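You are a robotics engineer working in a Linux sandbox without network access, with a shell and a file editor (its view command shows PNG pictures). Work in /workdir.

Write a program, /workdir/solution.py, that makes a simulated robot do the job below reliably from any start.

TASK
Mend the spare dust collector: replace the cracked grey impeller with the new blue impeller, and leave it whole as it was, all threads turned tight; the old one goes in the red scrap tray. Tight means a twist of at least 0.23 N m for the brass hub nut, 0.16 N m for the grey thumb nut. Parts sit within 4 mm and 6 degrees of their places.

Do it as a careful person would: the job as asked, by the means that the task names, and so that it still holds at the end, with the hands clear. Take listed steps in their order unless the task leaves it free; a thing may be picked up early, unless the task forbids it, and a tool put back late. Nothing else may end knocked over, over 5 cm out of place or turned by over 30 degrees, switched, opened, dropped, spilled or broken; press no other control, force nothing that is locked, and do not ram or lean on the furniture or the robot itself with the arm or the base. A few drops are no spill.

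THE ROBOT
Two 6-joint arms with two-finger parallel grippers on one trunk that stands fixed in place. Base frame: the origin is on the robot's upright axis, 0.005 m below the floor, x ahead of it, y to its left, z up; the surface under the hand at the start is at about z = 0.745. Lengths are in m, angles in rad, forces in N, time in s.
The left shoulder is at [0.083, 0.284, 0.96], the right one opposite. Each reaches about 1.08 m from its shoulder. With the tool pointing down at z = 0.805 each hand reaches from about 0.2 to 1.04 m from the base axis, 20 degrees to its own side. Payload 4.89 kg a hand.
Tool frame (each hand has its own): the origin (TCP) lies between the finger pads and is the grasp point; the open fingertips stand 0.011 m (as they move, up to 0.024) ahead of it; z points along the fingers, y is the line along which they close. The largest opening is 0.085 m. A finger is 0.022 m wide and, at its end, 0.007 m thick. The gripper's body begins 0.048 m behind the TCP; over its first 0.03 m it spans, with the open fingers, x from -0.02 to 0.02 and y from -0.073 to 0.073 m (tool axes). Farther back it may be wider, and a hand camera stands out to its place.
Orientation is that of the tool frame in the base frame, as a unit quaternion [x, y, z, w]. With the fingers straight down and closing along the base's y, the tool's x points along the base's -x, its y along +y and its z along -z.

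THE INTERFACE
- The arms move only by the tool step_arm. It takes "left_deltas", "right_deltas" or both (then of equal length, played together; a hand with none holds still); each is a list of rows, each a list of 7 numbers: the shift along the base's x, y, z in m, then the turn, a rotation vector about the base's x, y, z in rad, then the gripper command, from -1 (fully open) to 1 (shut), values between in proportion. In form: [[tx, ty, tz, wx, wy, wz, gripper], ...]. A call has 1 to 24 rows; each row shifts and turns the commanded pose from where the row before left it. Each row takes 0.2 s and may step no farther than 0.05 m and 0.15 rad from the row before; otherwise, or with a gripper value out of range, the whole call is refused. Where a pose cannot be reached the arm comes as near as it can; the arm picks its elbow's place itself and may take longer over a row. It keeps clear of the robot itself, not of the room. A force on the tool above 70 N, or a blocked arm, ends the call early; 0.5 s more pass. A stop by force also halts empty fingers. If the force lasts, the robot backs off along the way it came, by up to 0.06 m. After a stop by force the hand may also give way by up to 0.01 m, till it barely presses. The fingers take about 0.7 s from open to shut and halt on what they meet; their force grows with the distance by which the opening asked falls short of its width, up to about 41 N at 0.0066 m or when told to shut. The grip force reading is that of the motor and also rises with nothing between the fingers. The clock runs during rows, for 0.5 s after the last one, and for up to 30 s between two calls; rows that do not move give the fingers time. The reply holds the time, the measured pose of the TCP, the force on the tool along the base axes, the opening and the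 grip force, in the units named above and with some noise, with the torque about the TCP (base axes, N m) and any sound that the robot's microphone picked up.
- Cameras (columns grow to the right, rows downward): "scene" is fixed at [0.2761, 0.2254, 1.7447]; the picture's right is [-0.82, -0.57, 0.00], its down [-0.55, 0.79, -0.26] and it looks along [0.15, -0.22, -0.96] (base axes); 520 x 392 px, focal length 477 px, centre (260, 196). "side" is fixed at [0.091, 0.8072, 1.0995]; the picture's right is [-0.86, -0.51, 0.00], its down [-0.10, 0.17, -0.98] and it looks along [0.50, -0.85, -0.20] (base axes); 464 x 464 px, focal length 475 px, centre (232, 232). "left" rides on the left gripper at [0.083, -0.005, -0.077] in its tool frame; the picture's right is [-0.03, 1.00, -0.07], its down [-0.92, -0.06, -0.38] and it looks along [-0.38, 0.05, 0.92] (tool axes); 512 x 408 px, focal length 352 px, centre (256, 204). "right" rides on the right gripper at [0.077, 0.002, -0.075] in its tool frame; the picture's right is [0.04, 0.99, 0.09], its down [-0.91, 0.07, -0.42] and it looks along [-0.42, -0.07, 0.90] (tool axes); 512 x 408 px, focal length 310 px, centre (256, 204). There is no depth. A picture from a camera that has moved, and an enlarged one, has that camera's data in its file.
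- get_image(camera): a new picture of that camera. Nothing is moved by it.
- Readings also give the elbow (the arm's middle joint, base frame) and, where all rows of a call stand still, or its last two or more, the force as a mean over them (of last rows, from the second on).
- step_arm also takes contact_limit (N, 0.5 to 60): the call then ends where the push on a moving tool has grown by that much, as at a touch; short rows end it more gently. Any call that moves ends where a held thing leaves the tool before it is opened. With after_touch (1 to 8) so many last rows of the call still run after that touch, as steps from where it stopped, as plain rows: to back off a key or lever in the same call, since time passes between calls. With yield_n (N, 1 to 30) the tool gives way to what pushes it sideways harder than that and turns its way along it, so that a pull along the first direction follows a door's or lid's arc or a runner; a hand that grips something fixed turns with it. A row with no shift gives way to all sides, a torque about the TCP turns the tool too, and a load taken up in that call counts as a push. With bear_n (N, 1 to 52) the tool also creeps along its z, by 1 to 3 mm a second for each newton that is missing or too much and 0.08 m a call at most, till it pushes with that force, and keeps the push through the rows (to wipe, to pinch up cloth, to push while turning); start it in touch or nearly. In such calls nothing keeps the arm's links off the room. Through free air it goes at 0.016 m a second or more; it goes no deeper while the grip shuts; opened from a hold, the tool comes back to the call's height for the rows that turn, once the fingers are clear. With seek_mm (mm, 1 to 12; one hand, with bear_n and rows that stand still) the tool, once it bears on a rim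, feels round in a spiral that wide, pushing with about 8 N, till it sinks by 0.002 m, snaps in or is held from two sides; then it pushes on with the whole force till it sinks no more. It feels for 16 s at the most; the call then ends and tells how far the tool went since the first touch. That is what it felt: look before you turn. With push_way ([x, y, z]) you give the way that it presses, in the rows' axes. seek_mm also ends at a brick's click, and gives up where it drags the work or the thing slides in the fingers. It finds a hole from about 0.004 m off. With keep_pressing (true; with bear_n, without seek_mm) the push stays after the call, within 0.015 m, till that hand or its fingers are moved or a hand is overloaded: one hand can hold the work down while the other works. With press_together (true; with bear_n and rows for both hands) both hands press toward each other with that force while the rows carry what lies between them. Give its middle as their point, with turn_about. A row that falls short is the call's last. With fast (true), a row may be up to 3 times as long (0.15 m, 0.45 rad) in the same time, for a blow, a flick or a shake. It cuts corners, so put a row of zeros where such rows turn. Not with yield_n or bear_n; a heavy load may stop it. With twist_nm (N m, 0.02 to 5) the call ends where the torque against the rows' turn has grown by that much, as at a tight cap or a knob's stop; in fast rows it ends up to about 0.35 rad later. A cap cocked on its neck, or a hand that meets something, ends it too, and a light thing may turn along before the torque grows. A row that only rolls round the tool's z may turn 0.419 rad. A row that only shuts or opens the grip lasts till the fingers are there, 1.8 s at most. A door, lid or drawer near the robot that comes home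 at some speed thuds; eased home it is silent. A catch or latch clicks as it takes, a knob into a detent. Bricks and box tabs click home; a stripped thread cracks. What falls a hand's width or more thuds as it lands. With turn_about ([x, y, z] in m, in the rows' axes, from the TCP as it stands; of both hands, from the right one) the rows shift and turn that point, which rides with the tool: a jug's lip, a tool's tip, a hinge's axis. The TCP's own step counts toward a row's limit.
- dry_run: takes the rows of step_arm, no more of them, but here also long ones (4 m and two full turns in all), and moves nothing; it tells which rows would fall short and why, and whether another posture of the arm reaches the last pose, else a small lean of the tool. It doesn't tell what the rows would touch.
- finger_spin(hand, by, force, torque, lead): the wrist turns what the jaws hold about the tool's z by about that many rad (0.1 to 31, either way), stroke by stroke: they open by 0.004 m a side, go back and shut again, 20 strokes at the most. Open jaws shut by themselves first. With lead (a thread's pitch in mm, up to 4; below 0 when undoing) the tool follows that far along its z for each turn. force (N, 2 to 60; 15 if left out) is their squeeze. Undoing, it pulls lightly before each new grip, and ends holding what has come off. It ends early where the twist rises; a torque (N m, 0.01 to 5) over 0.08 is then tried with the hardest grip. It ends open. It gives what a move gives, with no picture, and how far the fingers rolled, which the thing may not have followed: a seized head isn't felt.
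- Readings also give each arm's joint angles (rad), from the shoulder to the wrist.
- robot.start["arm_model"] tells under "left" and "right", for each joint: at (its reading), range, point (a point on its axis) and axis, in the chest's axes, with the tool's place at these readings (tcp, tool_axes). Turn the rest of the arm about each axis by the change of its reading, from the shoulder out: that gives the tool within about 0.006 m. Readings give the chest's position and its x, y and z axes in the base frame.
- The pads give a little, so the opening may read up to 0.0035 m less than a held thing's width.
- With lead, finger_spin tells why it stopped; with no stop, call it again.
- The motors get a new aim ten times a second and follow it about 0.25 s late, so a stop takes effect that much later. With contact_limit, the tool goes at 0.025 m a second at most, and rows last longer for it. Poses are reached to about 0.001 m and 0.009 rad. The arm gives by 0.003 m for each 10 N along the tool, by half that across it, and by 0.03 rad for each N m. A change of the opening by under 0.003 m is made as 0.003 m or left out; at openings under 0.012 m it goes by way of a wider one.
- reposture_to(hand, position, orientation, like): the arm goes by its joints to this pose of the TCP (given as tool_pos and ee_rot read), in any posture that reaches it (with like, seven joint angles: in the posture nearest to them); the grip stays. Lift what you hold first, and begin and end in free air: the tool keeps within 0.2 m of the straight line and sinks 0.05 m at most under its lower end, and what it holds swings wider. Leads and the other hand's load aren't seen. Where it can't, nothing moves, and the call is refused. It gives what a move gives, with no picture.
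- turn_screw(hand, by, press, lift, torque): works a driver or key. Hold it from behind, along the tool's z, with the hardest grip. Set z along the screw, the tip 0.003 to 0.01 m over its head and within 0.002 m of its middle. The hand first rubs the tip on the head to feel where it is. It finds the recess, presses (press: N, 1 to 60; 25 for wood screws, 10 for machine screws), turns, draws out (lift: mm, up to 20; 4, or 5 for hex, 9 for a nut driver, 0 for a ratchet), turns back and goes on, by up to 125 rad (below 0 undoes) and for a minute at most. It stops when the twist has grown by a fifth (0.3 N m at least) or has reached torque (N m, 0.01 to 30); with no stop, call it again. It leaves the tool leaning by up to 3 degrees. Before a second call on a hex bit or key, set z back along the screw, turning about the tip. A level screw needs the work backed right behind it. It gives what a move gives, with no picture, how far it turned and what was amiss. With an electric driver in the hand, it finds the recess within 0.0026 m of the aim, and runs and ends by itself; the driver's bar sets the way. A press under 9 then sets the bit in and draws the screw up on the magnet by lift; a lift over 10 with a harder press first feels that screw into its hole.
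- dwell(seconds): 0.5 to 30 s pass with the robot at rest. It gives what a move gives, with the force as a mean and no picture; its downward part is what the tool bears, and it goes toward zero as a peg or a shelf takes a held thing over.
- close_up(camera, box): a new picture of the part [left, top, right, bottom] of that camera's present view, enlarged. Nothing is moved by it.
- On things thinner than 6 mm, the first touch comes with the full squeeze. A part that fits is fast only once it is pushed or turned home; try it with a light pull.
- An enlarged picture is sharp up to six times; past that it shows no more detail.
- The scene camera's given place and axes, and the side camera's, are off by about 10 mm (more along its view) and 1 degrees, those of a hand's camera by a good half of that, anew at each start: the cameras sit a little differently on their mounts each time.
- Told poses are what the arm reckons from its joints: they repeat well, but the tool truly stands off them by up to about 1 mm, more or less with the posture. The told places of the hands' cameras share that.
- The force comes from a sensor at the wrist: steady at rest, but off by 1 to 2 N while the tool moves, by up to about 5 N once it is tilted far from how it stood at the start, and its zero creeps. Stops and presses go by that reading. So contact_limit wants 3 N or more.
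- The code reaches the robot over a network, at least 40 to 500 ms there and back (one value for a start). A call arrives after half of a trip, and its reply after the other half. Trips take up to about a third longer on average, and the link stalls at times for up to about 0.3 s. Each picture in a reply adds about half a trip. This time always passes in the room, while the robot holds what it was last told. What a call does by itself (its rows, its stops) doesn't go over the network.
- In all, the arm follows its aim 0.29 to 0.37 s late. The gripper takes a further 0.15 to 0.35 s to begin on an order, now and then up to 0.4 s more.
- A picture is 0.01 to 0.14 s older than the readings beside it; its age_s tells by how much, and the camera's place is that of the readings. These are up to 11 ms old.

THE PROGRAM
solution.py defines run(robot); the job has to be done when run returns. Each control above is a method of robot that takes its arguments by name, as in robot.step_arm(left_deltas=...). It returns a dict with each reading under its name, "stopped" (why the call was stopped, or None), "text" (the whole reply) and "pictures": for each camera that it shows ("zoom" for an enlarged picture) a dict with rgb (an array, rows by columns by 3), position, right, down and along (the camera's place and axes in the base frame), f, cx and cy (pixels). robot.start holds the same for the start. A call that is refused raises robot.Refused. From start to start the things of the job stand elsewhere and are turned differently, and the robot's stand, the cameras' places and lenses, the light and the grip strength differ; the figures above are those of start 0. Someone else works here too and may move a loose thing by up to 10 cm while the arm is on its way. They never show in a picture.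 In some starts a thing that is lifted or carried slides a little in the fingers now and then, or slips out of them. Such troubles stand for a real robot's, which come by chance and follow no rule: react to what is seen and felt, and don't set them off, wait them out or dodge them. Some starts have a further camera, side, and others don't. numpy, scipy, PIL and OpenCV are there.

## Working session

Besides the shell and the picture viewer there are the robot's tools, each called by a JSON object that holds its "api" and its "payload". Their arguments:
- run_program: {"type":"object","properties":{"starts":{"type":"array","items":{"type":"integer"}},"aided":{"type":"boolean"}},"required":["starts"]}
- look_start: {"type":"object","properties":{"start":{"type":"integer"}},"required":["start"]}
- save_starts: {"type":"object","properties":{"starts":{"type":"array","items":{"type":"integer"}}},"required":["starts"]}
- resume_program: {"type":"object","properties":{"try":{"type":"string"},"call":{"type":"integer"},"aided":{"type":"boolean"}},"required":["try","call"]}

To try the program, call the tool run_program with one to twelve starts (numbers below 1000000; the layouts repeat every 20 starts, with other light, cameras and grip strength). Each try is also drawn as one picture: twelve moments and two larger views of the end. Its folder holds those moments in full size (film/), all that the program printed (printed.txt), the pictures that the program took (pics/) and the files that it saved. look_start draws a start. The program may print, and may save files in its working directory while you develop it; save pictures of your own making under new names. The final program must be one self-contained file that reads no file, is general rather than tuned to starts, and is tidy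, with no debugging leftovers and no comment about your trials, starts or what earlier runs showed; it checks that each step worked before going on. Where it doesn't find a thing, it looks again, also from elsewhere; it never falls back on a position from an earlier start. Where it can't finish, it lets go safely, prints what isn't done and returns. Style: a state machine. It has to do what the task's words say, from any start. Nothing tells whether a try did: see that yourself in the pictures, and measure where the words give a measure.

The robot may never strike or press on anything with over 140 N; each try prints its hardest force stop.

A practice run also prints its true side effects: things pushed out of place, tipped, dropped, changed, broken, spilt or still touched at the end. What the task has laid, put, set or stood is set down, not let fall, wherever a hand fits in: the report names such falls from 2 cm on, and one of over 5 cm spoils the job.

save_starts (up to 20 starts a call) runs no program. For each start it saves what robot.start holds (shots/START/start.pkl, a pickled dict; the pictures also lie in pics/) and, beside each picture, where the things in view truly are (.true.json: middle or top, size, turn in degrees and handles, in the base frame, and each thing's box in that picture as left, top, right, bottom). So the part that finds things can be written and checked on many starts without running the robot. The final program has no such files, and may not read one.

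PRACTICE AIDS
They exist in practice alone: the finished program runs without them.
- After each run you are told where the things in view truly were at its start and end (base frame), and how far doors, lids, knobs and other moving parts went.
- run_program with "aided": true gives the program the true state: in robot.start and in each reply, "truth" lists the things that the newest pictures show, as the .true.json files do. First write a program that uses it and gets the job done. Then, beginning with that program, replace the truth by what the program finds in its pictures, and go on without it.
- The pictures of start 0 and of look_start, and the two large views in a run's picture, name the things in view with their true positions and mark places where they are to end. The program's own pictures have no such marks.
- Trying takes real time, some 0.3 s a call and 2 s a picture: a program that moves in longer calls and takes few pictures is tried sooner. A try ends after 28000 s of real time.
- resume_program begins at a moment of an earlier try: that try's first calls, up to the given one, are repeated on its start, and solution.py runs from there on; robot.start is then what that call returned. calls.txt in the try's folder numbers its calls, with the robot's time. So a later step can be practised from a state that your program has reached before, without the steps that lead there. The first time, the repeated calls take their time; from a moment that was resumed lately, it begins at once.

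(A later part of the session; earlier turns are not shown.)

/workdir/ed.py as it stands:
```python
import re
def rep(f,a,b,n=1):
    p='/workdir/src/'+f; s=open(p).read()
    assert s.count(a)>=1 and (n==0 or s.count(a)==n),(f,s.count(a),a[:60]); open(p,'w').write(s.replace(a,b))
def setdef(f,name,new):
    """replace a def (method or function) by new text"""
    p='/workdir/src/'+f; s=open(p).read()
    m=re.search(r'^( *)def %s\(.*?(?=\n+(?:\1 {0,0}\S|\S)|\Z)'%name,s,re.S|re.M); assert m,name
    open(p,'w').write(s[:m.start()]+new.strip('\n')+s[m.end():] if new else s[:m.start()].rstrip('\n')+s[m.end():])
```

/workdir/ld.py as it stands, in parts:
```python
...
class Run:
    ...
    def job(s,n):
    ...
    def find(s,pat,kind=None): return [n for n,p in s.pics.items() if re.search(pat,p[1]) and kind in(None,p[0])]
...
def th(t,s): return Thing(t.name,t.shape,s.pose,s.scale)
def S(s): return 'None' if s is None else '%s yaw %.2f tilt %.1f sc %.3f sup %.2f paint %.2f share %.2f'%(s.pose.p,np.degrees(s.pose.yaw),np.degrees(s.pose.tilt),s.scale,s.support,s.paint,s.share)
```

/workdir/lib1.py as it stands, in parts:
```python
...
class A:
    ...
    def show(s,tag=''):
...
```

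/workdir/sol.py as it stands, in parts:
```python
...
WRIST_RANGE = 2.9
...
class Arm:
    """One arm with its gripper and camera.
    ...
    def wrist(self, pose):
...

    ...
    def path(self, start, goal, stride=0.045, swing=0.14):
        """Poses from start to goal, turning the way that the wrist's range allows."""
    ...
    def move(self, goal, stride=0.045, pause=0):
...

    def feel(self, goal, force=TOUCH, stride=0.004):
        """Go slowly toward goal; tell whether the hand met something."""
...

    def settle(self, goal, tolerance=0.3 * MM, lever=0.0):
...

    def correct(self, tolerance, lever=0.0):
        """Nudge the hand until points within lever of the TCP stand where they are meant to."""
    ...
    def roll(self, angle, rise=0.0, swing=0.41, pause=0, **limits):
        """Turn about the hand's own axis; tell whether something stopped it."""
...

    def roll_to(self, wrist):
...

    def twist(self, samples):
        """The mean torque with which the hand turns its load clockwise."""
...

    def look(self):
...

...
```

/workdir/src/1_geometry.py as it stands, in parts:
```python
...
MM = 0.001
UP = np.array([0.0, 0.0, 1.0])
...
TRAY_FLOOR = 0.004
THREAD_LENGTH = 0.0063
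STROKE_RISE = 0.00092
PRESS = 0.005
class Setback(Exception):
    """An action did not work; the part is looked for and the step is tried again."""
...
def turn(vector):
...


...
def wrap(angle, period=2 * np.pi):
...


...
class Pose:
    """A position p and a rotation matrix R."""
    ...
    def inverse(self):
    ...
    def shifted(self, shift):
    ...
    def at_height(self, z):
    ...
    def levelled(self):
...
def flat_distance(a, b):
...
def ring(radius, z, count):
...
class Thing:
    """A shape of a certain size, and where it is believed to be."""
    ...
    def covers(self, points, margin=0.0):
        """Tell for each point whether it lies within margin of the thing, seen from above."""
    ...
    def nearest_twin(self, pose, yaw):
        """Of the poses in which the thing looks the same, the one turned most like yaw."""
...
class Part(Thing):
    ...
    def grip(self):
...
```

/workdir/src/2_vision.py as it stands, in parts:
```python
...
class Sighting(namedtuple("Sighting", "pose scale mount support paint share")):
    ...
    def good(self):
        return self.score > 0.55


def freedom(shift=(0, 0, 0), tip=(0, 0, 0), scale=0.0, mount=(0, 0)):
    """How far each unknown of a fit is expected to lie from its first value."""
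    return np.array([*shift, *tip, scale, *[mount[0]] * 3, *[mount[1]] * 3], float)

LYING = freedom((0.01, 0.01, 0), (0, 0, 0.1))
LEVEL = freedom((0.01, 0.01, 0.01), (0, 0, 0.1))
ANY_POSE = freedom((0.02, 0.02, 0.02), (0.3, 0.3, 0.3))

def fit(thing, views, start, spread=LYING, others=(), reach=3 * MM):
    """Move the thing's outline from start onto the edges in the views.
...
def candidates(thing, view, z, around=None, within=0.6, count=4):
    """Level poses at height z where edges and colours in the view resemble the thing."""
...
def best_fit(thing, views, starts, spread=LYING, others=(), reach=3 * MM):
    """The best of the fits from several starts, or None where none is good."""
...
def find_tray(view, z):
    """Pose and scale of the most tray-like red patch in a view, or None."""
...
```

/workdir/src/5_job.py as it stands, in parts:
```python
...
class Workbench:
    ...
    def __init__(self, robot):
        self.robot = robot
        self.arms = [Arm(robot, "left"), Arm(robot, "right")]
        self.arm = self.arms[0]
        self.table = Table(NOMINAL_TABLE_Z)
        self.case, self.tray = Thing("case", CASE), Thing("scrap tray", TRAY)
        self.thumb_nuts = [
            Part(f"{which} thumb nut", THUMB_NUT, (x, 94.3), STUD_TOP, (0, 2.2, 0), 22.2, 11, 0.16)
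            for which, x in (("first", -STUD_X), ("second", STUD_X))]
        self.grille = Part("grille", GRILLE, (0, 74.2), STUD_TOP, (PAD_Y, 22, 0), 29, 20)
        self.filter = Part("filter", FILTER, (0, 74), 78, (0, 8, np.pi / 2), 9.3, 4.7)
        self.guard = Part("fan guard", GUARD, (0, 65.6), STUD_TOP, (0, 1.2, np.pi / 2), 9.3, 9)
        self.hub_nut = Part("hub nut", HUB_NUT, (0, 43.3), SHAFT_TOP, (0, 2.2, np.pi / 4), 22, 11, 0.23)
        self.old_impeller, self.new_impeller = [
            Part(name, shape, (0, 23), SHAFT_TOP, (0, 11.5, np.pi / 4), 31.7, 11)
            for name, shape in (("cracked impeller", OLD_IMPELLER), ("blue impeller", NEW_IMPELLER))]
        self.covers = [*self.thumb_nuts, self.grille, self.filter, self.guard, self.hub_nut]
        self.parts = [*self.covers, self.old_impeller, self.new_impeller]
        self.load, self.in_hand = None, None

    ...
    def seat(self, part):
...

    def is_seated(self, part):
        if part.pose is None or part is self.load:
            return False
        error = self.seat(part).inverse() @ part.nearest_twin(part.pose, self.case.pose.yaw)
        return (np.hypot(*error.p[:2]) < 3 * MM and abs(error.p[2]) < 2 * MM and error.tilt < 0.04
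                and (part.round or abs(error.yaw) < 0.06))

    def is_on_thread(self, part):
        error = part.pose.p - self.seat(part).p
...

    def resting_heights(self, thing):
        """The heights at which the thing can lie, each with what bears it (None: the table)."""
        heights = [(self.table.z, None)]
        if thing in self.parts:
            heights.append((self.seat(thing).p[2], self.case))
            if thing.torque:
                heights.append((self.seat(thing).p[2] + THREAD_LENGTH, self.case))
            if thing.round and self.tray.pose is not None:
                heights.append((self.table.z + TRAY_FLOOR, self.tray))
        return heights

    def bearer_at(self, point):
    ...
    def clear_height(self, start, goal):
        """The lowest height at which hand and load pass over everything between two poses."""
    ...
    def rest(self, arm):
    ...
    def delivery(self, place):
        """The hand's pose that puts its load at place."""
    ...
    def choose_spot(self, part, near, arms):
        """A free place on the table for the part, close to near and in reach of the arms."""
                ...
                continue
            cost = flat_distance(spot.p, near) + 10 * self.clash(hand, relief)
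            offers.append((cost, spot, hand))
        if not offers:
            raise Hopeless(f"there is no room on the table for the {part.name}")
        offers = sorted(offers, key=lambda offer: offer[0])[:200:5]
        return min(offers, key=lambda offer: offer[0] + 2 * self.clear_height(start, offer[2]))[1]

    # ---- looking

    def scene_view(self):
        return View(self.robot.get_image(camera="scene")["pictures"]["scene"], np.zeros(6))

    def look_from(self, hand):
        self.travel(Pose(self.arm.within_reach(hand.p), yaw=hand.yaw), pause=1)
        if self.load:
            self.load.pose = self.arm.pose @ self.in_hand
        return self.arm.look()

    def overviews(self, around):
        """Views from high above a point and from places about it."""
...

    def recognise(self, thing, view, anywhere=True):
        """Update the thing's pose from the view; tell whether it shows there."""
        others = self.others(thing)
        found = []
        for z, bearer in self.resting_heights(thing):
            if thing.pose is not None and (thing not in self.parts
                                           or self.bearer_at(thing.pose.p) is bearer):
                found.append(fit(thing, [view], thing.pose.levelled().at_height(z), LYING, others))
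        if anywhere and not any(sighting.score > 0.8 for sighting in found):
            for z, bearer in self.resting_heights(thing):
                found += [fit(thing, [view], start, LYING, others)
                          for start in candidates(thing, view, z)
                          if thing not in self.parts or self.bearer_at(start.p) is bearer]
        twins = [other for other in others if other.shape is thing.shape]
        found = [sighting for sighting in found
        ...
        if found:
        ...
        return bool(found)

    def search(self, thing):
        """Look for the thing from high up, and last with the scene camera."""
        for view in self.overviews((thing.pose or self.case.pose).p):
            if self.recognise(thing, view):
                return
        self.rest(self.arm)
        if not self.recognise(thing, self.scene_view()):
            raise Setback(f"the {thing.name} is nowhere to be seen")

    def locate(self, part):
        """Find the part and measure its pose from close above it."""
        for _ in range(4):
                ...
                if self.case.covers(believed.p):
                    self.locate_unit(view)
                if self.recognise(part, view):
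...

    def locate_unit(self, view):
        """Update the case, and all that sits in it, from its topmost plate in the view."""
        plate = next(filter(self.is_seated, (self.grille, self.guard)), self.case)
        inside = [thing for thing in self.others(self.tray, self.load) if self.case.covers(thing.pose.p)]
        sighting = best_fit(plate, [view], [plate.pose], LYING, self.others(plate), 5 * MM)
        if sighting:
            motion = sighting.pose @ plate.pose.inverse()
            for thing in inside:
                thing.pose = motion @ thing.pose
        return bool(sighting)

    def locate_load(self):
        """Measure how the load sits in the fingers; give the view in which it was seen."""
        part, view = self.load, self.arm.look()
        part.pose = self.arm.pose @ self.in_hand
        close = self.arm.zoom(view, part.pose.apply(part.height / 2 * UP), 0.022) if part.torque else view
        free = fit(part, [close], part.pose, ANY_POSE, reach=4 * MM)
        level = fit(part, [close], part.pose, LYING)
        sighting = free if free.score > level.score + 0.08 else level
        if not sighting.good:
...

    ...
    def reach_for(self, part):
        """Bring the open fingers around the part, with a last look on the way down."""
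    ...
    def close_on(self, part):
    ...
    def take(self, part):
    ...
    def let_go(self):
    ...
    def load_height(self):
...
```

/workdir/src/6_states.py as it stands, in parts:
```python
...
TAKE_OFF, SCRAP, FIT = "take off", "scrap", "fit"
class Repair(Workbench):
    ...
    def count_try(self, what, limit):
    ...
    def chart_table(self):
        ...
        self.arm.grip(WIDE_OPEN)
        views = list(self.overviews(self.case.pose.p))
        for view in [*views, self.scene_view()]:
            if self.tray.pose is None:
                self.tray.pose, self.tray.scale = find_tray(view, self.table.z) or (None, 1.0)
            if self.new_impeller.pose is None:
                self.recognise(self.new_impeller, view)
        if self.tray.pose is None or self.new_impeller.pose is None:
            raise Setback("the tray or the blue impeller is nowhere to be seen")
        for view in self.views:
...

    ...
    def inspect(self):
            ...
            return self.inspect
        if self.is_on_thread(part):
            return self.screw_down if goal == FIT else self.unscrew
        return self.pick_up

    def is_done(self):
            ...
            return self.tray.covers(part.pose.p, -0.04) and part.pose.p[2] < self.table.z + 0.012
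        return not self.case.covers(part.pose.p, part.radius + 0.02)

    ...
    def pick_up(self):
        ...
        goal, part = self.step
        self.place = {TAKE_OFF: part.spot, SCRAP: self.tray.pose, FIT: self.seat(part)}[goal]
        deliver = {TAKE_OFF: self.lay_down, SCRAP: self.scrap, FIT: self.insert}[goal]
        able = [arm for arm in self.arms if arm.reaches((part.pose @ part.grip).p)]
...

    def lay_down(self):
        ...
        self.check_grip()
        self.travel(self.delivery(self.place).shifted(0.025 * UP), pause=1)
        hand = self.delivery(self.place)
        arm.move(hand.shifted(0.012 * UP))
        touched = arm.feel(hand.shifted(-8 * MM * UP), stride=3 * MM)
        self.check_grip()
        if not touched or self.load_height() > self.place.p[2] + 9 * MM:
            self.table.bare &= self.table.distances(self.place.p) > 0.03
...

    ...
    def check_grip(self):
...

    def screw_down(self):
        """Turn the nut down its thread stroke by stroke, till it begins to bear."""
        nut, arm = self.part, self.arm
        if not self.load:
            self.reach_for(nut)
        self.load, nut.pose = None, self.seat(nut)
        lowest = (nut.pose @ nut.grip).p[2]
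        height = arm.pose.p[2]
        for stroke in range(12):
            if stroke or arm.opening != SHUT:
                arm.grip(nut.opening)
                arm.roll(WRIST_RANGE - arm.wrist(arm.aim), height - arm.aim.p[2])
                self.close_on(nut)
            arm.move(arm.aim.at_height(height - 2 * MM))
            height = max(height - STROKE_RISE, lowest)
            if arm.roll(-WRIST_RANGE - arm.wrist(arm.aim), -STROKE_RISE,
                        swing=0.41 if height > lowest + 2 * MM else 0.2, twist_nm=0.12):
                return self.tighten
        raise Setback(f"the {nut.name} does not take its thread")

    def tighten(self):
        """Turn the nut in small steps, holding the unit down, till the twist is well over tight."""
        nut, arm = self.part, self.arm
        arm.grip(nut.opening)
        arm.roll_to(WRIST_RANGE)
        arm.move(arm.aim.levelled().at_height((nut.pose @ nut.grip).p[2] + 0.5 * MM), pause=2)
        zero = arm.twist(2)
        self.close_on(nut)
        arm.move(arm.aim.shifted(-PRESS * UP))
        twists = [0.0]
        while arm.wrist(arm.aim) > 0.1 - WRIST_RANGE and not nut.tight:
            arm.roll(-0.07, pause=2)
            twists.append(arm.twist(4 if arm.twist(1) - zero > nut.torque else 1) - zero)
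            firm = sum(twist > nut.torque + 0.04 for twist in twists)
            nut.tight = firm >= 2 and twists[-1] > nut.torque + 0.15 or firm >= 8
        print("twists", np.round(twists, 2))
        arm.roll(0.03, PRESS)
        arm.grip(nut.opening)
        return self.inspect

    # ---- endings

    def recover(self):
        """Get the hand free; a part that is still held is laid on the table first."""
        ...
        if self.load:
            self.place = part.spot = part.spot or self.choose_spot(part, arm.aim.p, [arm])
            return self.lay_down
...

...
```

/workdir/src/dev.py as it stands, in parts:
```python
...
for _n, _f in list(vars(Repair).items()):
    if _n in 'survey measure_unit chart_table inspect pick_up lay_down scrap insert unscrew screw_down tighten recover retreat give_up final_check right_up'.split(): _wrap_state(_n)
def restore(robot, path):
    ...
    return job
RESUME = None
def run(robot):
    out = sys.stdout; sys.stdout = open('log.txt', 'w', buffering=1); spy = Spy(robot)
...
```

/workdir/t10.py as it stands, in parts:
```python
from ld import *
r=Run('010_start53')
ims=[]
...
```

```bash
cd /workdir && python3 - <<'E'
import sys; sys.path.insert(0,'/workdir')
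from ed import *
j='5_job.py'
rep(j,"(0, 2.2, 0), 22.2, 11, 0.16)","(0, 3.2, 0), 22.2, 11, 0.16)")
rep(j,"(0, 2.2, np.pi / 4), 22, 11, 0.23)","(0, 3.2, np.pi / 4), 22, 11, 0.23)")
setdef(j,'is_seated','''
    def is_seated(self, part):
        if part.pose is None or part is self.load:
            return False
        error = self.seat(part).inverse() @ part.nearest_twin(part.pose, self.case.pose.yaw)
        return (np.hypot(*error.p[:2]) < 2.5 * MM and abs(error.p[2]) < 2 * MM and error.tilt < 0.04
                and (part.round or abs(error.yaw) < 0.06))
''')
setdef(j,'resting_heights','''
    def resting_heights(self, thing):
        """The heights at which the thing can lie, each with what bears it (None: the table)."""
        heights = [(self.table.z, None)]
        if thing in self.parts:
            rises = np.linspace(0, THREAD_LENGTH, 3 if thing.torque else 1)
            heights += [(self.seat(thing).p[2] + rise, self.case) for rise in rises]
            if thing.round and self.tray.pose is not None:
                heights.append((self.table.z + TRAY_FLOOR, self.tray))
        return heights
''')
setdef(j,'travel','''
    def cross(self, goal):
        """Go up, and across to above goal."""
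        arm = self.arm
        if flat_distance(arm.aim.p, goal.p) > 0.012 or abs(wrap(arm.aim.yaw - goal.yaw)) > 0.2:
            z = max(self.clear_height(arm.aim, goal), min(arm.aim.p[2], goal.p[2]))
            if z > arm.aim.p[2] + MM:
                arm.move(arm.aim.at_height(z))
            if not self.load:
                arm.roll_to(arm.wrist(goal))
            if z > goal.p[2] + MM:
                arm.move(goal.at_height(z))

    def travel(self, goal):
        self.cross(goal)
        self.arm.move(goal, pause=1)
''')
rep(j,"yaw=hand.yaw), pause=1)","yaw=hand.yaw))")
setdef(j,'recognise','''
    def sightings(self, thing, view, anywhere=True):
        """Where the thing may lie level in the view: at its believed place, or else anywhere."""
        others = self.others(thing)
        found = []
        for z, bearer in self.resting_heights(thing):
            if thing.pose is not None and (thing not in self.parts
                                           or self.bearer_at(thing.pose.p) is bearer):
                start = thing.pose.levelled().at_height(z)
                found.append(fit(thing, [view], start, LYING, others, 4 * MM))
        if anywhere and not any(sighting.sure for sighting in found):
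            for z, bearer in self.resting_heights(thing):
                found += [fit(thing, [view], start, LYING, others)
                          for start in candidates(thing, view, z)
                          if thing not in self.parts or self.bearer_at(start.p) is bearer]
        twins = [other for other in others if other.shape is thing.shape]
        return [sighting for sighting in found
                if sighting.good and not any(twin.covers(sighting.pose.p) for twin in twins)]

    def recognise(self, thing, *views, anywhere=True):
        """Update the thing's pose from the views; tell whether it shows there."""
        def merit(sighting):
            off_seat = flat_distance(sighting.pose.p, self.seat(thing).p) if thing in self.parts else 0
            return sighting.score - 150 * off_seat * (off_seat < 0.01)

        found = [sighting for view in views for sighting in self.sightings(thing, view, anywhere)]
        if found:
            pose = max(found, key=merit).pose
            thing.pose = thing.nearest_twin(pose, (thing.pose or pose).yaw)
        return bool(found)
''')
setdef(j,'search','''
    def search(self, thing):
        """Look for the thing from high up, and last with the scene camera."""
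        for view in self.overviews((thing.pose or self.case.pose).p):
            unit_shows = self.locate_unit(view)
            if unit_shows if thing is self.case else self.recognise(thing, view):
                return
        self.rest(self.arm)
        if not self.recognise(thing, self.scene_view()):
            raise Setback(f"the {thing.name} is nowhere to be seen")
''')
setdef(j,'locate_unit','''
    def locate_unit(self, view):
        """Update the case, and all that sits in it, from its upper plates; tell whether they show."""
        inside = [thing for thing in self.others(self.tray, self.load) if self.case.covers(thing.pose.p)]
        plate = next(filter(self.is_seated, (self.grille, self.guard)), self.case)
        sighting = fit(plate, [view], plate.pose, LYING, self.others(plate), 5 * MM)
        if not sighting.sure:
            top = next(filter(self.is_seated, (self.grille, self.filter)), plate)
            starts = [top.nearest_twin(start, top.pose.yaw)
                      for start in candidates(top, view, top.pose.p[2], top.pose.p, 0.13)]
            moved = best_fit(top, [view], starts, LYING, self.others(*inside))
            if moved and moved.score > sighting.score + 0.15:
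                plate, sighting = top, moved
        if sighting.good:
            motion = sighting.pose @ plate.pose.inverse()
            for thing in inside:
                thing.pose = motion @ thing.pose
        return sighting.good
''')
setdef(j,'locate_load','''
    def locate_load(self, view):
        """Measure how the load sits in the fingers: as it was gripped, lower, or tipped."""
        part, hand = self.load, self.arm.pose
        held = hand @ self.in_hand
        lower = [held.shifted(-slide * UP) for slide in MM * np.arange(0, 10, 3)]
        tipped = [hand @ Pose(R=turn([0, angle, 0])) @ hand.inverse() @ pose
                  for pose in lower[:3] for angle in (-0.24, -0.12, 0, 0.12, 0.24)]
        guesses = [(lower, SLID_NUT)] if part.torque else [([held], LYING), (lower, LEVEL), (tipped, ANY_POSE)]
        best = None
        for starts, spread in guesses:
            if not best or best.score < 0.88:
                sighting = best_fit(part, [view], starts, spread)
                if sighting and (not best or sighting.score > best.score + 0.12):
                    best = sighting
        if not best:
            raise Setback(f"the {part.name} has shifted in the fingers")
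        part.pose = Pose(best.pose.p, hand.R) if part.torque else best.pose
        self.in_hand = hand.inverse() @ part.pose
''')
v='2_vision.py'
rep(v,'''        return self.score > 0.55
''','''        return self.score > 0.55

    @property
    def sure(self):
        return self.score > 0.75
''')
rep(v,"ANY_POSE = freedom(","SLID_NUT = freedom((0.3 * MM, 0.3 * MM, 5 * MM), scale=0.05)\nANY_POSE = freedom(")

s='6_states.py'
rep(s,'''        views = list(self.overviews(self.case.pose.p))
        for view in [*views, self.scene_view()]:
            if self.tray.pose is None:
                self.tray.pose, self.tray.scale = find_tray(view, self.table.z) or (None, 1.0)
            if self.new_impeller.pose is None:
                self.recognise(self.new_impeller, view)
        if self.tray.pose is None or self.new_impeller.pose is None:
''','''        views, scene = list(self.overviews(self.case.pose.p)), self.scene_view()
        for view in [*views, scene]:
            if self.tray.pose is None:
                self.tray.pose, self.tray.scale = find_tray(view, self.table.z) or (None, 1.0)
        if self.tray.pose is None or not (self.recognise(self.new_impeller, *views)
                                          or self.recognise(self.new_impeller, scene)):
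''')
rep(s,'''        if self.is_on_thread(part):
            return self.screw''','''        if self.is_on_thread(part):
            self.reach_for(part)
            return self.screw''')
rep(s,"return not self.case.covers(part.pose.p, part.radius + 0.02)","return self.bearer_at(part.pose.p) is None and part.pose.p[2] < self.table.z + 3 * MM")
rep(s,'''        self.travel(self.delivery(self.place).shifted(0.025 * UP), pause=1)
        hand = self.delivery(self.place)
        arm.move(hand.shifted(0.012 * UP))
        touched = arm.feel(hand.shifted(-8 * MM * UP), stride=3 * MM)
''','''        hand = self.delivery(self.place)
        self.cross(hand)
        touched = (arm.feel(hand.shifted(0.012 * UP), force=5, stride=5 * MM)
                   or arm.feel(hand.shifted(-8 * MM * UP), stride=3 * MM))
''')
rep(s,"self.place = {TAKE_OFF: part.spot, SCRAP: self.tray.pose, FIT: self.seat(part)}[goal]",
      "self.place = (self.spot_for(part) if goal == TAKE_OFF\n                      else self.tray.pose if goal == SCRAP else self.seat(part))")
rep(s,"self.place = part.spot = part.spot or self.choose_spot(part, arm.aim.p, [arm])","self.place = self.spot_for(part)")
rep(j,'''    # ---- looking
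''','''    def spot_for(self, part):
        """The part's place on the table; a new one where something else has come to lie there."""
        if part.spot:
            laid = Thing(part.name, part.shape, part.spot, part.scale)
            cells = self.table.cells[laid.covers(self.table.cells, 0.02)]
            if not any(thing.covers(cells).any() for thing in self.others(part)):
                return part.spot
        part.spot = self.choose_spot(part, self.case.pose.p, [self.arm])
        return part.spot

    # ---- looking
''')
setdef(s,'insert','''
    def line_up(self):
        """Bring the load over the unit, and measure where both of them are."""
        part = self.load
        self.check_grip()
        for _ in range(3):
            believed = self.seat(part)
            hand = self.delivery(believed.at_height(self.case.top + 0.02))
            aside = self.case.pose.R @ (0, -0.11, 0.04) if part is self.grille else np.zeros(3)
            view = self.look_from(hand.shifted(aside))
            self.locate_load(view)
            if not (self.locate_unit(view) or self.locate_unit(self.look_from(hand @ Pose([0.09, 0, 0.05])))):
                self.search(self.case)
            elif flat_distance(believed.p, self.seat(part).p) < 0.02:
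                self.travel(self.delivery(self.seat(part).at_height(self.case.top + 0.015)))
                return self.insert
        raise Setback("the unit cannot be made out")

    def insert(self):
        """Lower the load onto its guide; feel around where it catches."""
        part, arm = self.load, self.arm
        end = self.seat(part).shifted(THREAD_LENGTH * bool(part.torque) * UP)
        above = self.seat(part).shifted((part.guided + 4 * MM) * UP)
        for offset in MM * np.vstack([(0, 0, 0), (0, 0, 0), ring(1.2, 0, 5), ring(2.3, 0, 7)]):
            arm.settle(self.delivery(above).shifted(offset), lever=0 if part.round else 0.075)
            touched = arm.feel(arm.aim.shifted(end.p - above.p - 4 * MM * UP), stride=3 * MM)
            self.check_grip()
            if not touched:
                raise Setback(f"the {part.name} met nothing at its seat")
            if self.load_height() > end.p[2] + 1.8 * MM:
                self.locate_load(arm.look())
            if self.load_height() < end.p[2] + 1.8 * MM:
                if part.torque:
                    part.pose = end
                    return self.screw_down
                self.let_go()
                return self.inspect
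            arm.move(arm.aim.at_height(self.delivery(above).p[2]), stride=0.01)
        raise Setback(f"the {part.name} does not go onto its seat")
''')
rep(s,"FIT: self.insert}","FIT: self.line_up}")
setdef(s,'unscrew','''
    def wind_back(self, nut, wrist):
        """Open the fingers and turn the wrist to that angle, at the height of the nut."""
        arm = self.arm
        arm.grip(nut.opening)
        arm.roll(wrist - arm.wrist(arm.aim), (nut.pose @ nut.grip).p[2] - arm.aim.p[2])
        arm.correct(0.8 * MM)

    def advance(self, nut, rise):
        """Reckon the nut to have gone so far up its thread; give its height over the seat."""
        seat_z = self.seat(nut).p[2]
        height = np.clip(nut.pose.p[2] + rise - seat_z, 0, THREAD_LENGTH)
        nut.pose = nut.pose.at_height(seat_z + height)
        return height

    def unscrew(self):
        """Turn the nut up its thread stroke by stroke, till a light pull lifts it."""
        nut, arm = self.part, self.arm
        for stroke in range(11):
            self.wind_back(nut, -WRIST_RANGE)
            self.close_on(nut)
            if stroke == 0:
                arm.move(arm.aim.shifted(-PRESS * UP))
                arm.roll(0.5, swing=0.1)
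                arm.move(arm.aim.shifted(PRESS * UP))
            if arm.roll(WRIST_RANGE - arm.wrist(arm.aim), STROKE_RISE):
                raise Setback(f"the {nut.name} does not turn")
            if self.advance(nut, STROKE_RISE) > THREAD_LENGTH - 0.5 * MM:
                self.take(nut)
                if not arm.feel(arm.aim.shifted(7 * MM * UP), stride=2 * MM):
                    self.in_hand, self.place = Pose(self.in_hand.p * UP), self.spot_for(nut)
                    return self.lay_down
                self.load = None
        raise Setback(f"the {nut.name} does not come off")
''')
setdef(s,'screw_down','''
    def screw_down(self):
        """Turn the nut down its thread stroke by stroke, the last ones slowly, till it bears."""
        nut, arm = self.part, self.arm
        for _ in range(10):
            if self.load:
                self.load = None
                arm.roll_to(WRIST_RANGE)
            else:
                self.wind_back(nut, WRIST_RANGE)
                self.close_on(nut)
            arm.move(arm.aim.shifted(-2 * MM * UP))
            if self.advance(nut, -STROKE_RISE) < 1.5 * MM:
                if arm.roll(-WRIST_RANGE - arm.wrist(arm.aim), -STROKE_RISE, swing=0.125, twist_nm=0.1):
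                    return self.tighten
            elif arm.roll(-WRIST_RANGE - arm.wrist(arm.aim), -STROKE_RISE, twist_nm=0.15):
                arm.roll_to(WRIST_RANGE)
                raise Setback(f"the {nut.name} binds on its thread")
        raise Setback(f"the {nut.name} does not take its thread")
''')
setdef(s,'tighten','''
    def tighten(self):
        """Turn the nut in small steps, holding the unit down, till the twist is well over tight."""
        nut, arm = self.part, self.arm
        self.count_try("tighten", 6)
        self.advance(nut, -THREAD_LENGTH)
        self.wind_back(nut, min(arm.wrist(arm.aim) + 1.5, WRIST_RANGE))
        zero = arm.twist(3)
        self.close_on(nut)
        arm.move(arm.aim.shifted(-PRESS * UP))
        twists = []
        while len(twists) < 18 and not nut.tight:
            arm.roll(-0.07, pause=2)
            twists.append(arm.twist(4) - zero)
            nut.tight = sum(twists[-3:]) / 3 > nut.torque + 0.13
            if len(twists) == 6 and np.abs(twists).max() < 0.05:
                break
        nut.tight |= np.mean(twists[-6:]) > nut.torque + 0.03
        print("twists", np.round(twists, 2))
        arm.move(arm.aim.at_height(arm.pose.p[2] + MM))
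        arm.grip(nut.opening)
        return self.inspect if nut.tight else self.screw_down
''')
d='dev.py'
rep(d,"scrap insert unscrew","scrap line_up insert unscrew")
rep(d,"RESUME = None\n",'''_twist = Arm.twist
def _tw(self, samples):
    t = _twist(self, samples)
    if not hasattr(self.robot.r, 'told'): self.robot.r.told = 1; print(self.reply['text'], list(self.reply))
    if samples == 4 and 'truth' in self.robot.start:
        o = self.robot.r.get_image(camera=self.side); self.robot.n += 1
        print('  TW %.2f' % t, [(x['name'][-8:], x['yaw']) for x in o['truth'] if 'case' in x['name'] or 'nut' in x['name'] and 'goal' not in x['name'] and flat_distance(x['centre'], self.pose.p) < .01])
    return t
Arm.twist = _tw
RESUME = None
''')
rep(d,"if not hasattr(self.robot.r, 'told'): self.robot.r.told = 1;","if 'told' not in self.robot.__dict__: self.robot.told = 1;")
E
./build.sh dev && cat > t12.py <<'E'
from ld import *
import ld
ld.fit=fit_logged
r=Run('010_start53')
for n in r.find('insert','left'):
    v=r.view(n); job=r.job(n); p=job.load; p.pose=v.hand@job.in_hand; p0=p.pose
    type(job.arm).pose=property(lambda s:v.hand)
    t=time.time(); job.locate_load(v); print('>>',p.name,n,(v.hand.R.T@(p.pose.p-p0.p)*1e3).round(1),'tilt %.1f'%np.degrees(p.pose.tilt),job.locate_unit(v),'%.1fs'%(time.time()-t))
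E
python3 t12.py | grep -v dof6 | cut -c1-150
```

```text
    fit blue impeller #300 dof3 [0.5436 0.0697 0.8268] yaw 1.9 tilt 0.1 sc 1.050 sup 0.73 paint 1.00 share 0.69 moved [-0.5  0.1 -0. ]
    fit blue impeller #300 dof4 [0.5438 0.0696 0.8264] yaw 1.9 tilt 0.1 sc 1.050 sup 0.79 paint 1.00 share 0.69 moved [-0.3  0.  -0.4]
    fit blue impeller #300 dof4 [0.5438 0.0696 0.8264] yaw 1.9 tilt 0.1 sc 1.050 sup 0.79 paint 1.00 share 0.69 moved [-0.3  0.   2.6]
    fit blue impeller #300 dof4 [0.5438 0.0696 0.8264] yaw 1.9 tilt 0.1 sc 1.050 sup 0.79 paint 1.00 share 0.69 moved [-0.3  0.   5.6]
    fit blue impeller #300 dof4 [0.5438 0.0696 0.8264] yaw 1.9 tilt 0.1 sc 1.050 sup 0.79 paint 1.00 share 0.69 moved [-0.3  0.   8.6]
    fit case #300 dof3 [0.5446 0.0696 0.7477] yaw -70.3 tilt 0.0 sc 1.050 sup 0.67 paint 1.00 share 0.72 moved [ 0.5 -0.   0. ]
    fit case #300 dof3 [0.5446 0.0696 0.7477] yaw -70.3 tilt 0.0 sc 1.050 sup 0.67 paint 1.00 share 0.72 moved [-1.2 -0.1  0. ]
    fit case #300 dof3 [0.499  0.0531 0.7477] yaw -70.5 tilt 0.0 sc 1.050 sup 0.57 paint 0.80 share 0.39 moved [3.2 0.9 0. ]
    fit case #300 dof3 [0.4511 0.0361 0.7477] yaw -70.5 tilt 0.0 sc 1.050 sup 0.38 paint 0.67 share 0.38 moved [0.4 1.4 0. ]
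    fit case #300 dof3 [0.5342 0.0985 0.7477] yaw -70.2 tilt 0.0 sc 1.050 sup 0.43 paint 0.71 share 0.50 moved [0.9 1.3 0. ]
>> blue impeller 300 [-0.5 -0.1 -0. ] tilt 0.1 True 0.5s
    fit hub nut #351 dof4 [0.5433 0.0701 0.827 ] yaw -39.9 tilt 0.5 sc 1.073 sup 0.93 paint 0.79 share 0.76 moved [ 0.   0.1 -0.3]
    fit hub nut #351 dof4 [0.5433 0.0701 0.827 ] yaw -39.9 tilt 0.5 sc 1.074 sup 0.93 paint 0.79 share 0.76 moved [0.  0.1 2.7]
    fit hub nut #351 dof4 [0.5432 0.0701 0.8178] yaw -39.9 tilt 0.5 sc 1.139 sup 0.27 paint 0.69 share 0.71 moved [-0.1  0.1 -3.5]
    fit hub nut #351 dof4 [0.5433 0.0702 0.8164] yaw -39.9 tilt 0.5 sc 1.001 sup 0.33 paint 0.64 share 0.96 moved [ 0.1  0.2 -1.9]
    fit case #351 dof3 [0.5447 0.0698 0.7477] yaw -70.1 tilt 0.0 sc 1.050 sup 0.67 paint 1.00 share 0.64 moved [0.8 0.1 0. ]
    fit case #351 dof3 [0.5447 0.0698 0.7477] yaw -70.1 tilt 0.0 sc 1.050 sup 0.66 paint 1.00 share 0.64 moved [0.3 0.5 0. ]
    fit case #351 dof3 [0.4979 0.0523 0.7477] yaw -70.4 tilt 0.0 sc 1.050 sup 0.55 paint 0.60 share 0.38 moved [-4.1 -1.9  0. ]
    fit case #351 dof3 [0.4516 0.036  0.7477] yaw -70.6 tilt 0.0 sc 1.050 sup 0.41 paint 0.50 share 0.36 moved [-2.9 -5.8  0. ]
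    fit case #351 dof3 [0.5579 0.0331 0.7477] yaw -70.3 tilt 0.0 sc 1.050 sup 0.39 paint 0.60 share 0.58 moved [1.  1.3 0. ]
>> hub nut 351 [-0.   0.1 -0.3] tilt 0.0 True 0.3s
    fit fan guard #518 dof3 [0.5456 0.0694 0.882 ] yaw -69.3 tilt 0.2 sc 1.050 sup 0.76 paint 1.00 share 0.42 moved [-0.5  0.8 -0. ]
    fit fan guard #518 dof4 [0.5456 0.0695 0.8818] yaw -69.3 tilt 0.2 sc 1.050 sup 0.75 paint 1.00 share 0.42 moved [-0.5  0.8 -0.2]
    fit fan guard #518 dof4 [0.5469 0.0676 0.879 ] yaw -69.5 tilt 0.2 sc 1.050 sup 0.59 paint 1.00 share 0.47 moved [ 0.9 -1.1 -0. ]
    fit fan guard #518 dof4 [0.5466 0.0698 0.8736] yaw -69.6 tilt 0.2 sc 1.050 sup 0.48 paint 1.00 share 0.49 moved [ 0.5  1.2 -2.4]
    fit fan guard #518 dof4 [0.5465 0.0698 0.8736] yaw -69.6 tilt 0.2 sc 1.050 sup 0.53 paint 1.00 share 0.49 moved [0.4 1.2 0.6]
    fit case #518 dof3 [0.5459 0.0685 0.7477] yaw -69.7 tilt 0.0 sc 1.050 sup 0.84 paint 1.00 share 0.14 moved [ 0.1 -0.5  0. ]
    fit case #518 dof3 [0.5738 0.0734 0.7477] yaw -70.7 tilt 0.0 sc 1.050 sup 0.13 paint 0.71 share 0.06 moved [-3.1 -1.1  0. ]
    fit case #518 dof3 [0.5627 0.0956 0.7477] yaw -64.0 tilt 0.0 sc 1.050 sup 0.18 paint 0.40 share 0.12 moved [0.9 8.6 0. ]
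    fit case #518 dof3 [ 0.6162 -0.0317  0.7477] yaw -69.8 tilt 0.0 sc 1.050 sup 0.11 paint 0.25 share 0.20 moved [-0.6  1.3  0. ]
    fit case #518 dof3 [ 0.6253 -0.0279  0.7477] yaw -70.3 tilt 0.0 sc 1.050 sup 0.15 paint 0.33 share 0.20 moved [-4.   0.1  0. ]
>> fan guard 518 [-0.1  0.5 -0.2] tilt 0.6 False 0.6s
    fit filter #542 dof3 [0.5456 0.0696 0.8549] yaw -69.6 tilt 0.6 sc 1.050 sup 0.84 paint 0.93 share 0.58 moved [-0.3  0.  -0. ]
    fit filter #542 dof4 [0.5458 0.0694 0.8544] yaw -69.7 tilt 0.6 sc 1.050 sup 0.90 paint 1.00 share 0.58 moved [-0.  -0.2 -0.5]
    fit filter #542 dof4 [0.5457 0.0713 0.8519] yaw -69.7 tilt 0.6 sc 1.050 sup 0.74 paint 1.00 share 0.63 moved [-0.1  1.8 -0. ]
    fit filter #542 dof4 [0.547  0.0697 0.8493] yaw -69.6 tilt 0.6 sc 1.050 sup 0.70 paint 1.00 share 0.60 moved [1.1 0.1 0.4]
    fit filter #542 dof4 [0.5469 0.0709 0.8478] yaw -69.7 tilt 0.6 sc 1.050 sup 0.69 paint 0.86 share 0.60 moved [1.  1.4 1.9]
    fit fan guard #542 dof3 [0.5459 0.0691 0.8166] yaw -69.9 tilt 0.0 sc 1.050 sup 0.90 paint 1.00 share 0.17 moved [-0.5 -0.1  0. ]
    fit fan guard #542 dof3 [0.5329 0.1039 0.8166] yaw -69.7 tilt 0.0 sc 1.050 sup 0.63 paint 0.83 share 0.17 moved [-2.6  2.3  0. ]
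    fit fan guard #542 dof3 [0.554  0.0469 0.8166] yaw -70.0 tilt 0.0 sc 1.050 sup 0.57 paint 0.57 share 0.26 moved [-1.6  2.8  0. ]
    fit fan guard #542 dof3 [0.5418 0.0802 0.8166] yaw -69.9 tilt 0.0 sc 1.050 sup 0.73 paint 0.80 share 0.17 moved [-1.3 -1.5  0. ]
    fit fan guard #542 dof3 [0.5494 0.0596 0.8166] yaw -70.0 tilt 0.0 sc 1.050 sup 0.73 paint 0.80 share 0.17 moved [-1.2 -2.   0. ]
>> filter 542 [-0.2  0.1 -0. ] tilt 0.6 True 0.6s
    fit grille #567 dof3 [0.5429 0.0695 0.8816] yaw -69.2 tilt 0.3 sc 1.050 sup 0.57 paint 0.80 share 0.34 moved [-2.3  0.8  0. ]
    fit grille #567 dof4 [0.5471 0.0696 0.8761] yaw -69.4 tilt 0.3 sc 1.050 sup 0.91 paint 1.00 share 0.36 moved [ 1.9  0.9 -5.5]
    fit grille #567 dof4 [0.5471 0.0696 0.8761] yaw -69.4 tilt 0.3 sc 1.050 sup 0.91 paint 1.00 share 0.36 moved [ 1.9  0.9 -2.5]
    fit grille #567 dof4 [0.5471 0.0696 0.8761] yaw -69.4 tilt 0.3 sc 1.050 sup 0.91 paint 1.00 share 0.36 moved [1.9 0.9 0.5]
    fit grille #567 dof4 [0.5457 0.0684 0.8717] yaw -70.0 tilt 0.3 sc 1.050 sup 0.64 paint 1.00 share 0.39 moved [ 0.5 -0.4 -0.9]
    fit fan guard #567 dof3 [0.5464 0.069  0.8166] yaw -69.9 tilt 0.0 sc 1.050 sup 0.00 paint 0.00 share 0.00 moved [0. 0. 0.]
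    fit filter #567 dof3 [0.5319 0.0506 0.8254] yaw 18.9 tilt 0.0 sc 1.050 sup 0.00 paint 0.00 share 0.00 moved [0. 0. 0.]
    fit filter #567 dof3 [0.525  0.0691 0.8254] yaw 15.8 tilt 0.0 sc 1.050 sup 0.00 paint 0.00 share 0.00 moved [0. 0. 0.]
    fit filter #567 dof3 [0.5411 0.0275 0.8254] yaw 18.9 tilt 0.0 sc 1.050 sup 0.00 paint 0.00 share 0.00 moved [0. 0. 0.]
    fit filter #567 dof3 [0.5896 0.0714 0.8254] yaw 18.9 tilt 0.0 sc 1.050 sup 0.00 paint 0.00 share 0.00 moved [0. 0. 0.]
>> grille 567 [-0.2  2.1 -5.5] tilt 0.3 False 0.2s
    fit grille #697 dof3 [0.5476 0.0689 0.8816] yaw -69.9 tilt 0.2 sc 1.050 sup 0.92 paint 1.00 share 0.33 moved [ 1.7  0.  -0. ]
    fit fan guard #697 dof3 [0.5464 0.069  0.8166] yaw -69.9 tilt 0.0 sc 1.050 sup 0.00 paint 0.00 share 0.00 moved [0. 0. 0.]
    fit filter #697 dof3 [0.5388 0.046  0.8254] yaw -157.9 tilt 0.0 sc 1.050 sup 0.00 paint 0.00 share 0.00 moved [0. 0. 0.]
    fit filter #697 dof3 [0.5296 0.0529 0.8254] yaw 12.6 tilt 0.0 sc 1.050 sup 0.00 paint 0.00 share 0.00 moved [0. 0. 0.]
    fit filter #697 dof3 [0.5504 0.0529 0.8254] yaw -157.9 tilt 0.0 sc 1.050 sup 0.00 paint 0.00 share 0.00 moved [0. 0. 0.]
    fit filter #697 dof3 [0.592  0.0668 0.8254] yaw 12.6 tilt 0.0 sc 1.050 sup 0.00 paint 0.00 share 0.00 moved [0. 0. 0.]
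>> grille 697 [ 0.6  1.6 -0. ] tilt 0.2 False 0.1s
    fit second thumb nut #721 dof4 [ 0.5728 -0.0034  0.8814] yaw 20.5 tilt 0.5 sc 1.068 sup 0.98 paint 1.00 share 0.76 moved [-0.1  0.2 -0.2]
    fit second thumb nut #721 dof4 [ 0.5728 -0.0034  0.8815] yaw 20.5 tilt 0.5 sc 1.068 sup 0.98 paint 1.00 share 0.76 moved [-0.1  0.2  2.8]
    fit second thumb nut #721 dof4 [ 0.5728 -0.0035  0.8716] yaw 20.5 tilt 0.5 sc 1.195 sup 0.34 paint 1.00 share 0.66 moved [-0.1  0.  -4. ]
    fit second thumb nut #721 dof4 [ 0.5727 -0.0033  0.8704] yaw 20.5 tilt 0.5 sc 1.007 sup 0.45 paint 0.93 share 0.92 moved [-0.1  0.3 -2.2]
    fit grille #721 dof3 [0.546  0.0685 0.8256] yaw -69.4 tilt 0.0 sc 1.050 sup 0.94 paint 1.00 share 0.55 moved [ 0.1 -0.3  0. ]
>> second thumb nut 721 [-0.   0.2 -0.2] tilt 0.0 True 0.1s
    fit first thumb nut #931 dof4 [0.5184 0.14   0.882 ] yaw 21.6 tilt 0.0 sc 1.070 sup 0.96 paint 1.00 share 0.74 moved [-0.1  0.2  0.2]
    fit first thumb nut #931 dof4 [0.5184 0.14   0.882 ] yaw 21.6 tilt 0.0 sc 1.070 sup 0.96 paint 1.00 share 0.74 moved [-0.1  0.2  3.1]
    fit first thumb nut #931 dof4 [0.5184 0.1398 0.8719] yaw 21.6 tilt 0.0 sc 1.177 sup 0.31 paint 0.92 share 0.67 moved [-0.1  0.1 -3.9]
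    fit first thumb nut #931 dof4 [0.5184 0.1399 0.8689] yaw 21.6 tilt 0.0 sc 1.104 sup 0.38 paint 0.86 share 0.76 moved [-0.1  0.2 -3.9]
    fit grille #931 dof3 [0.5465 0.0674 0.8256] yaw -68.6 tilt 0.0 sc 1.050 sup 0.94 paint 1.00 share 0.63 moved [-0.2  0.2  0. ]
>> first thumb nut 931 [-0.   0.3  0.2] tilt 0.0 True 0.1s
```

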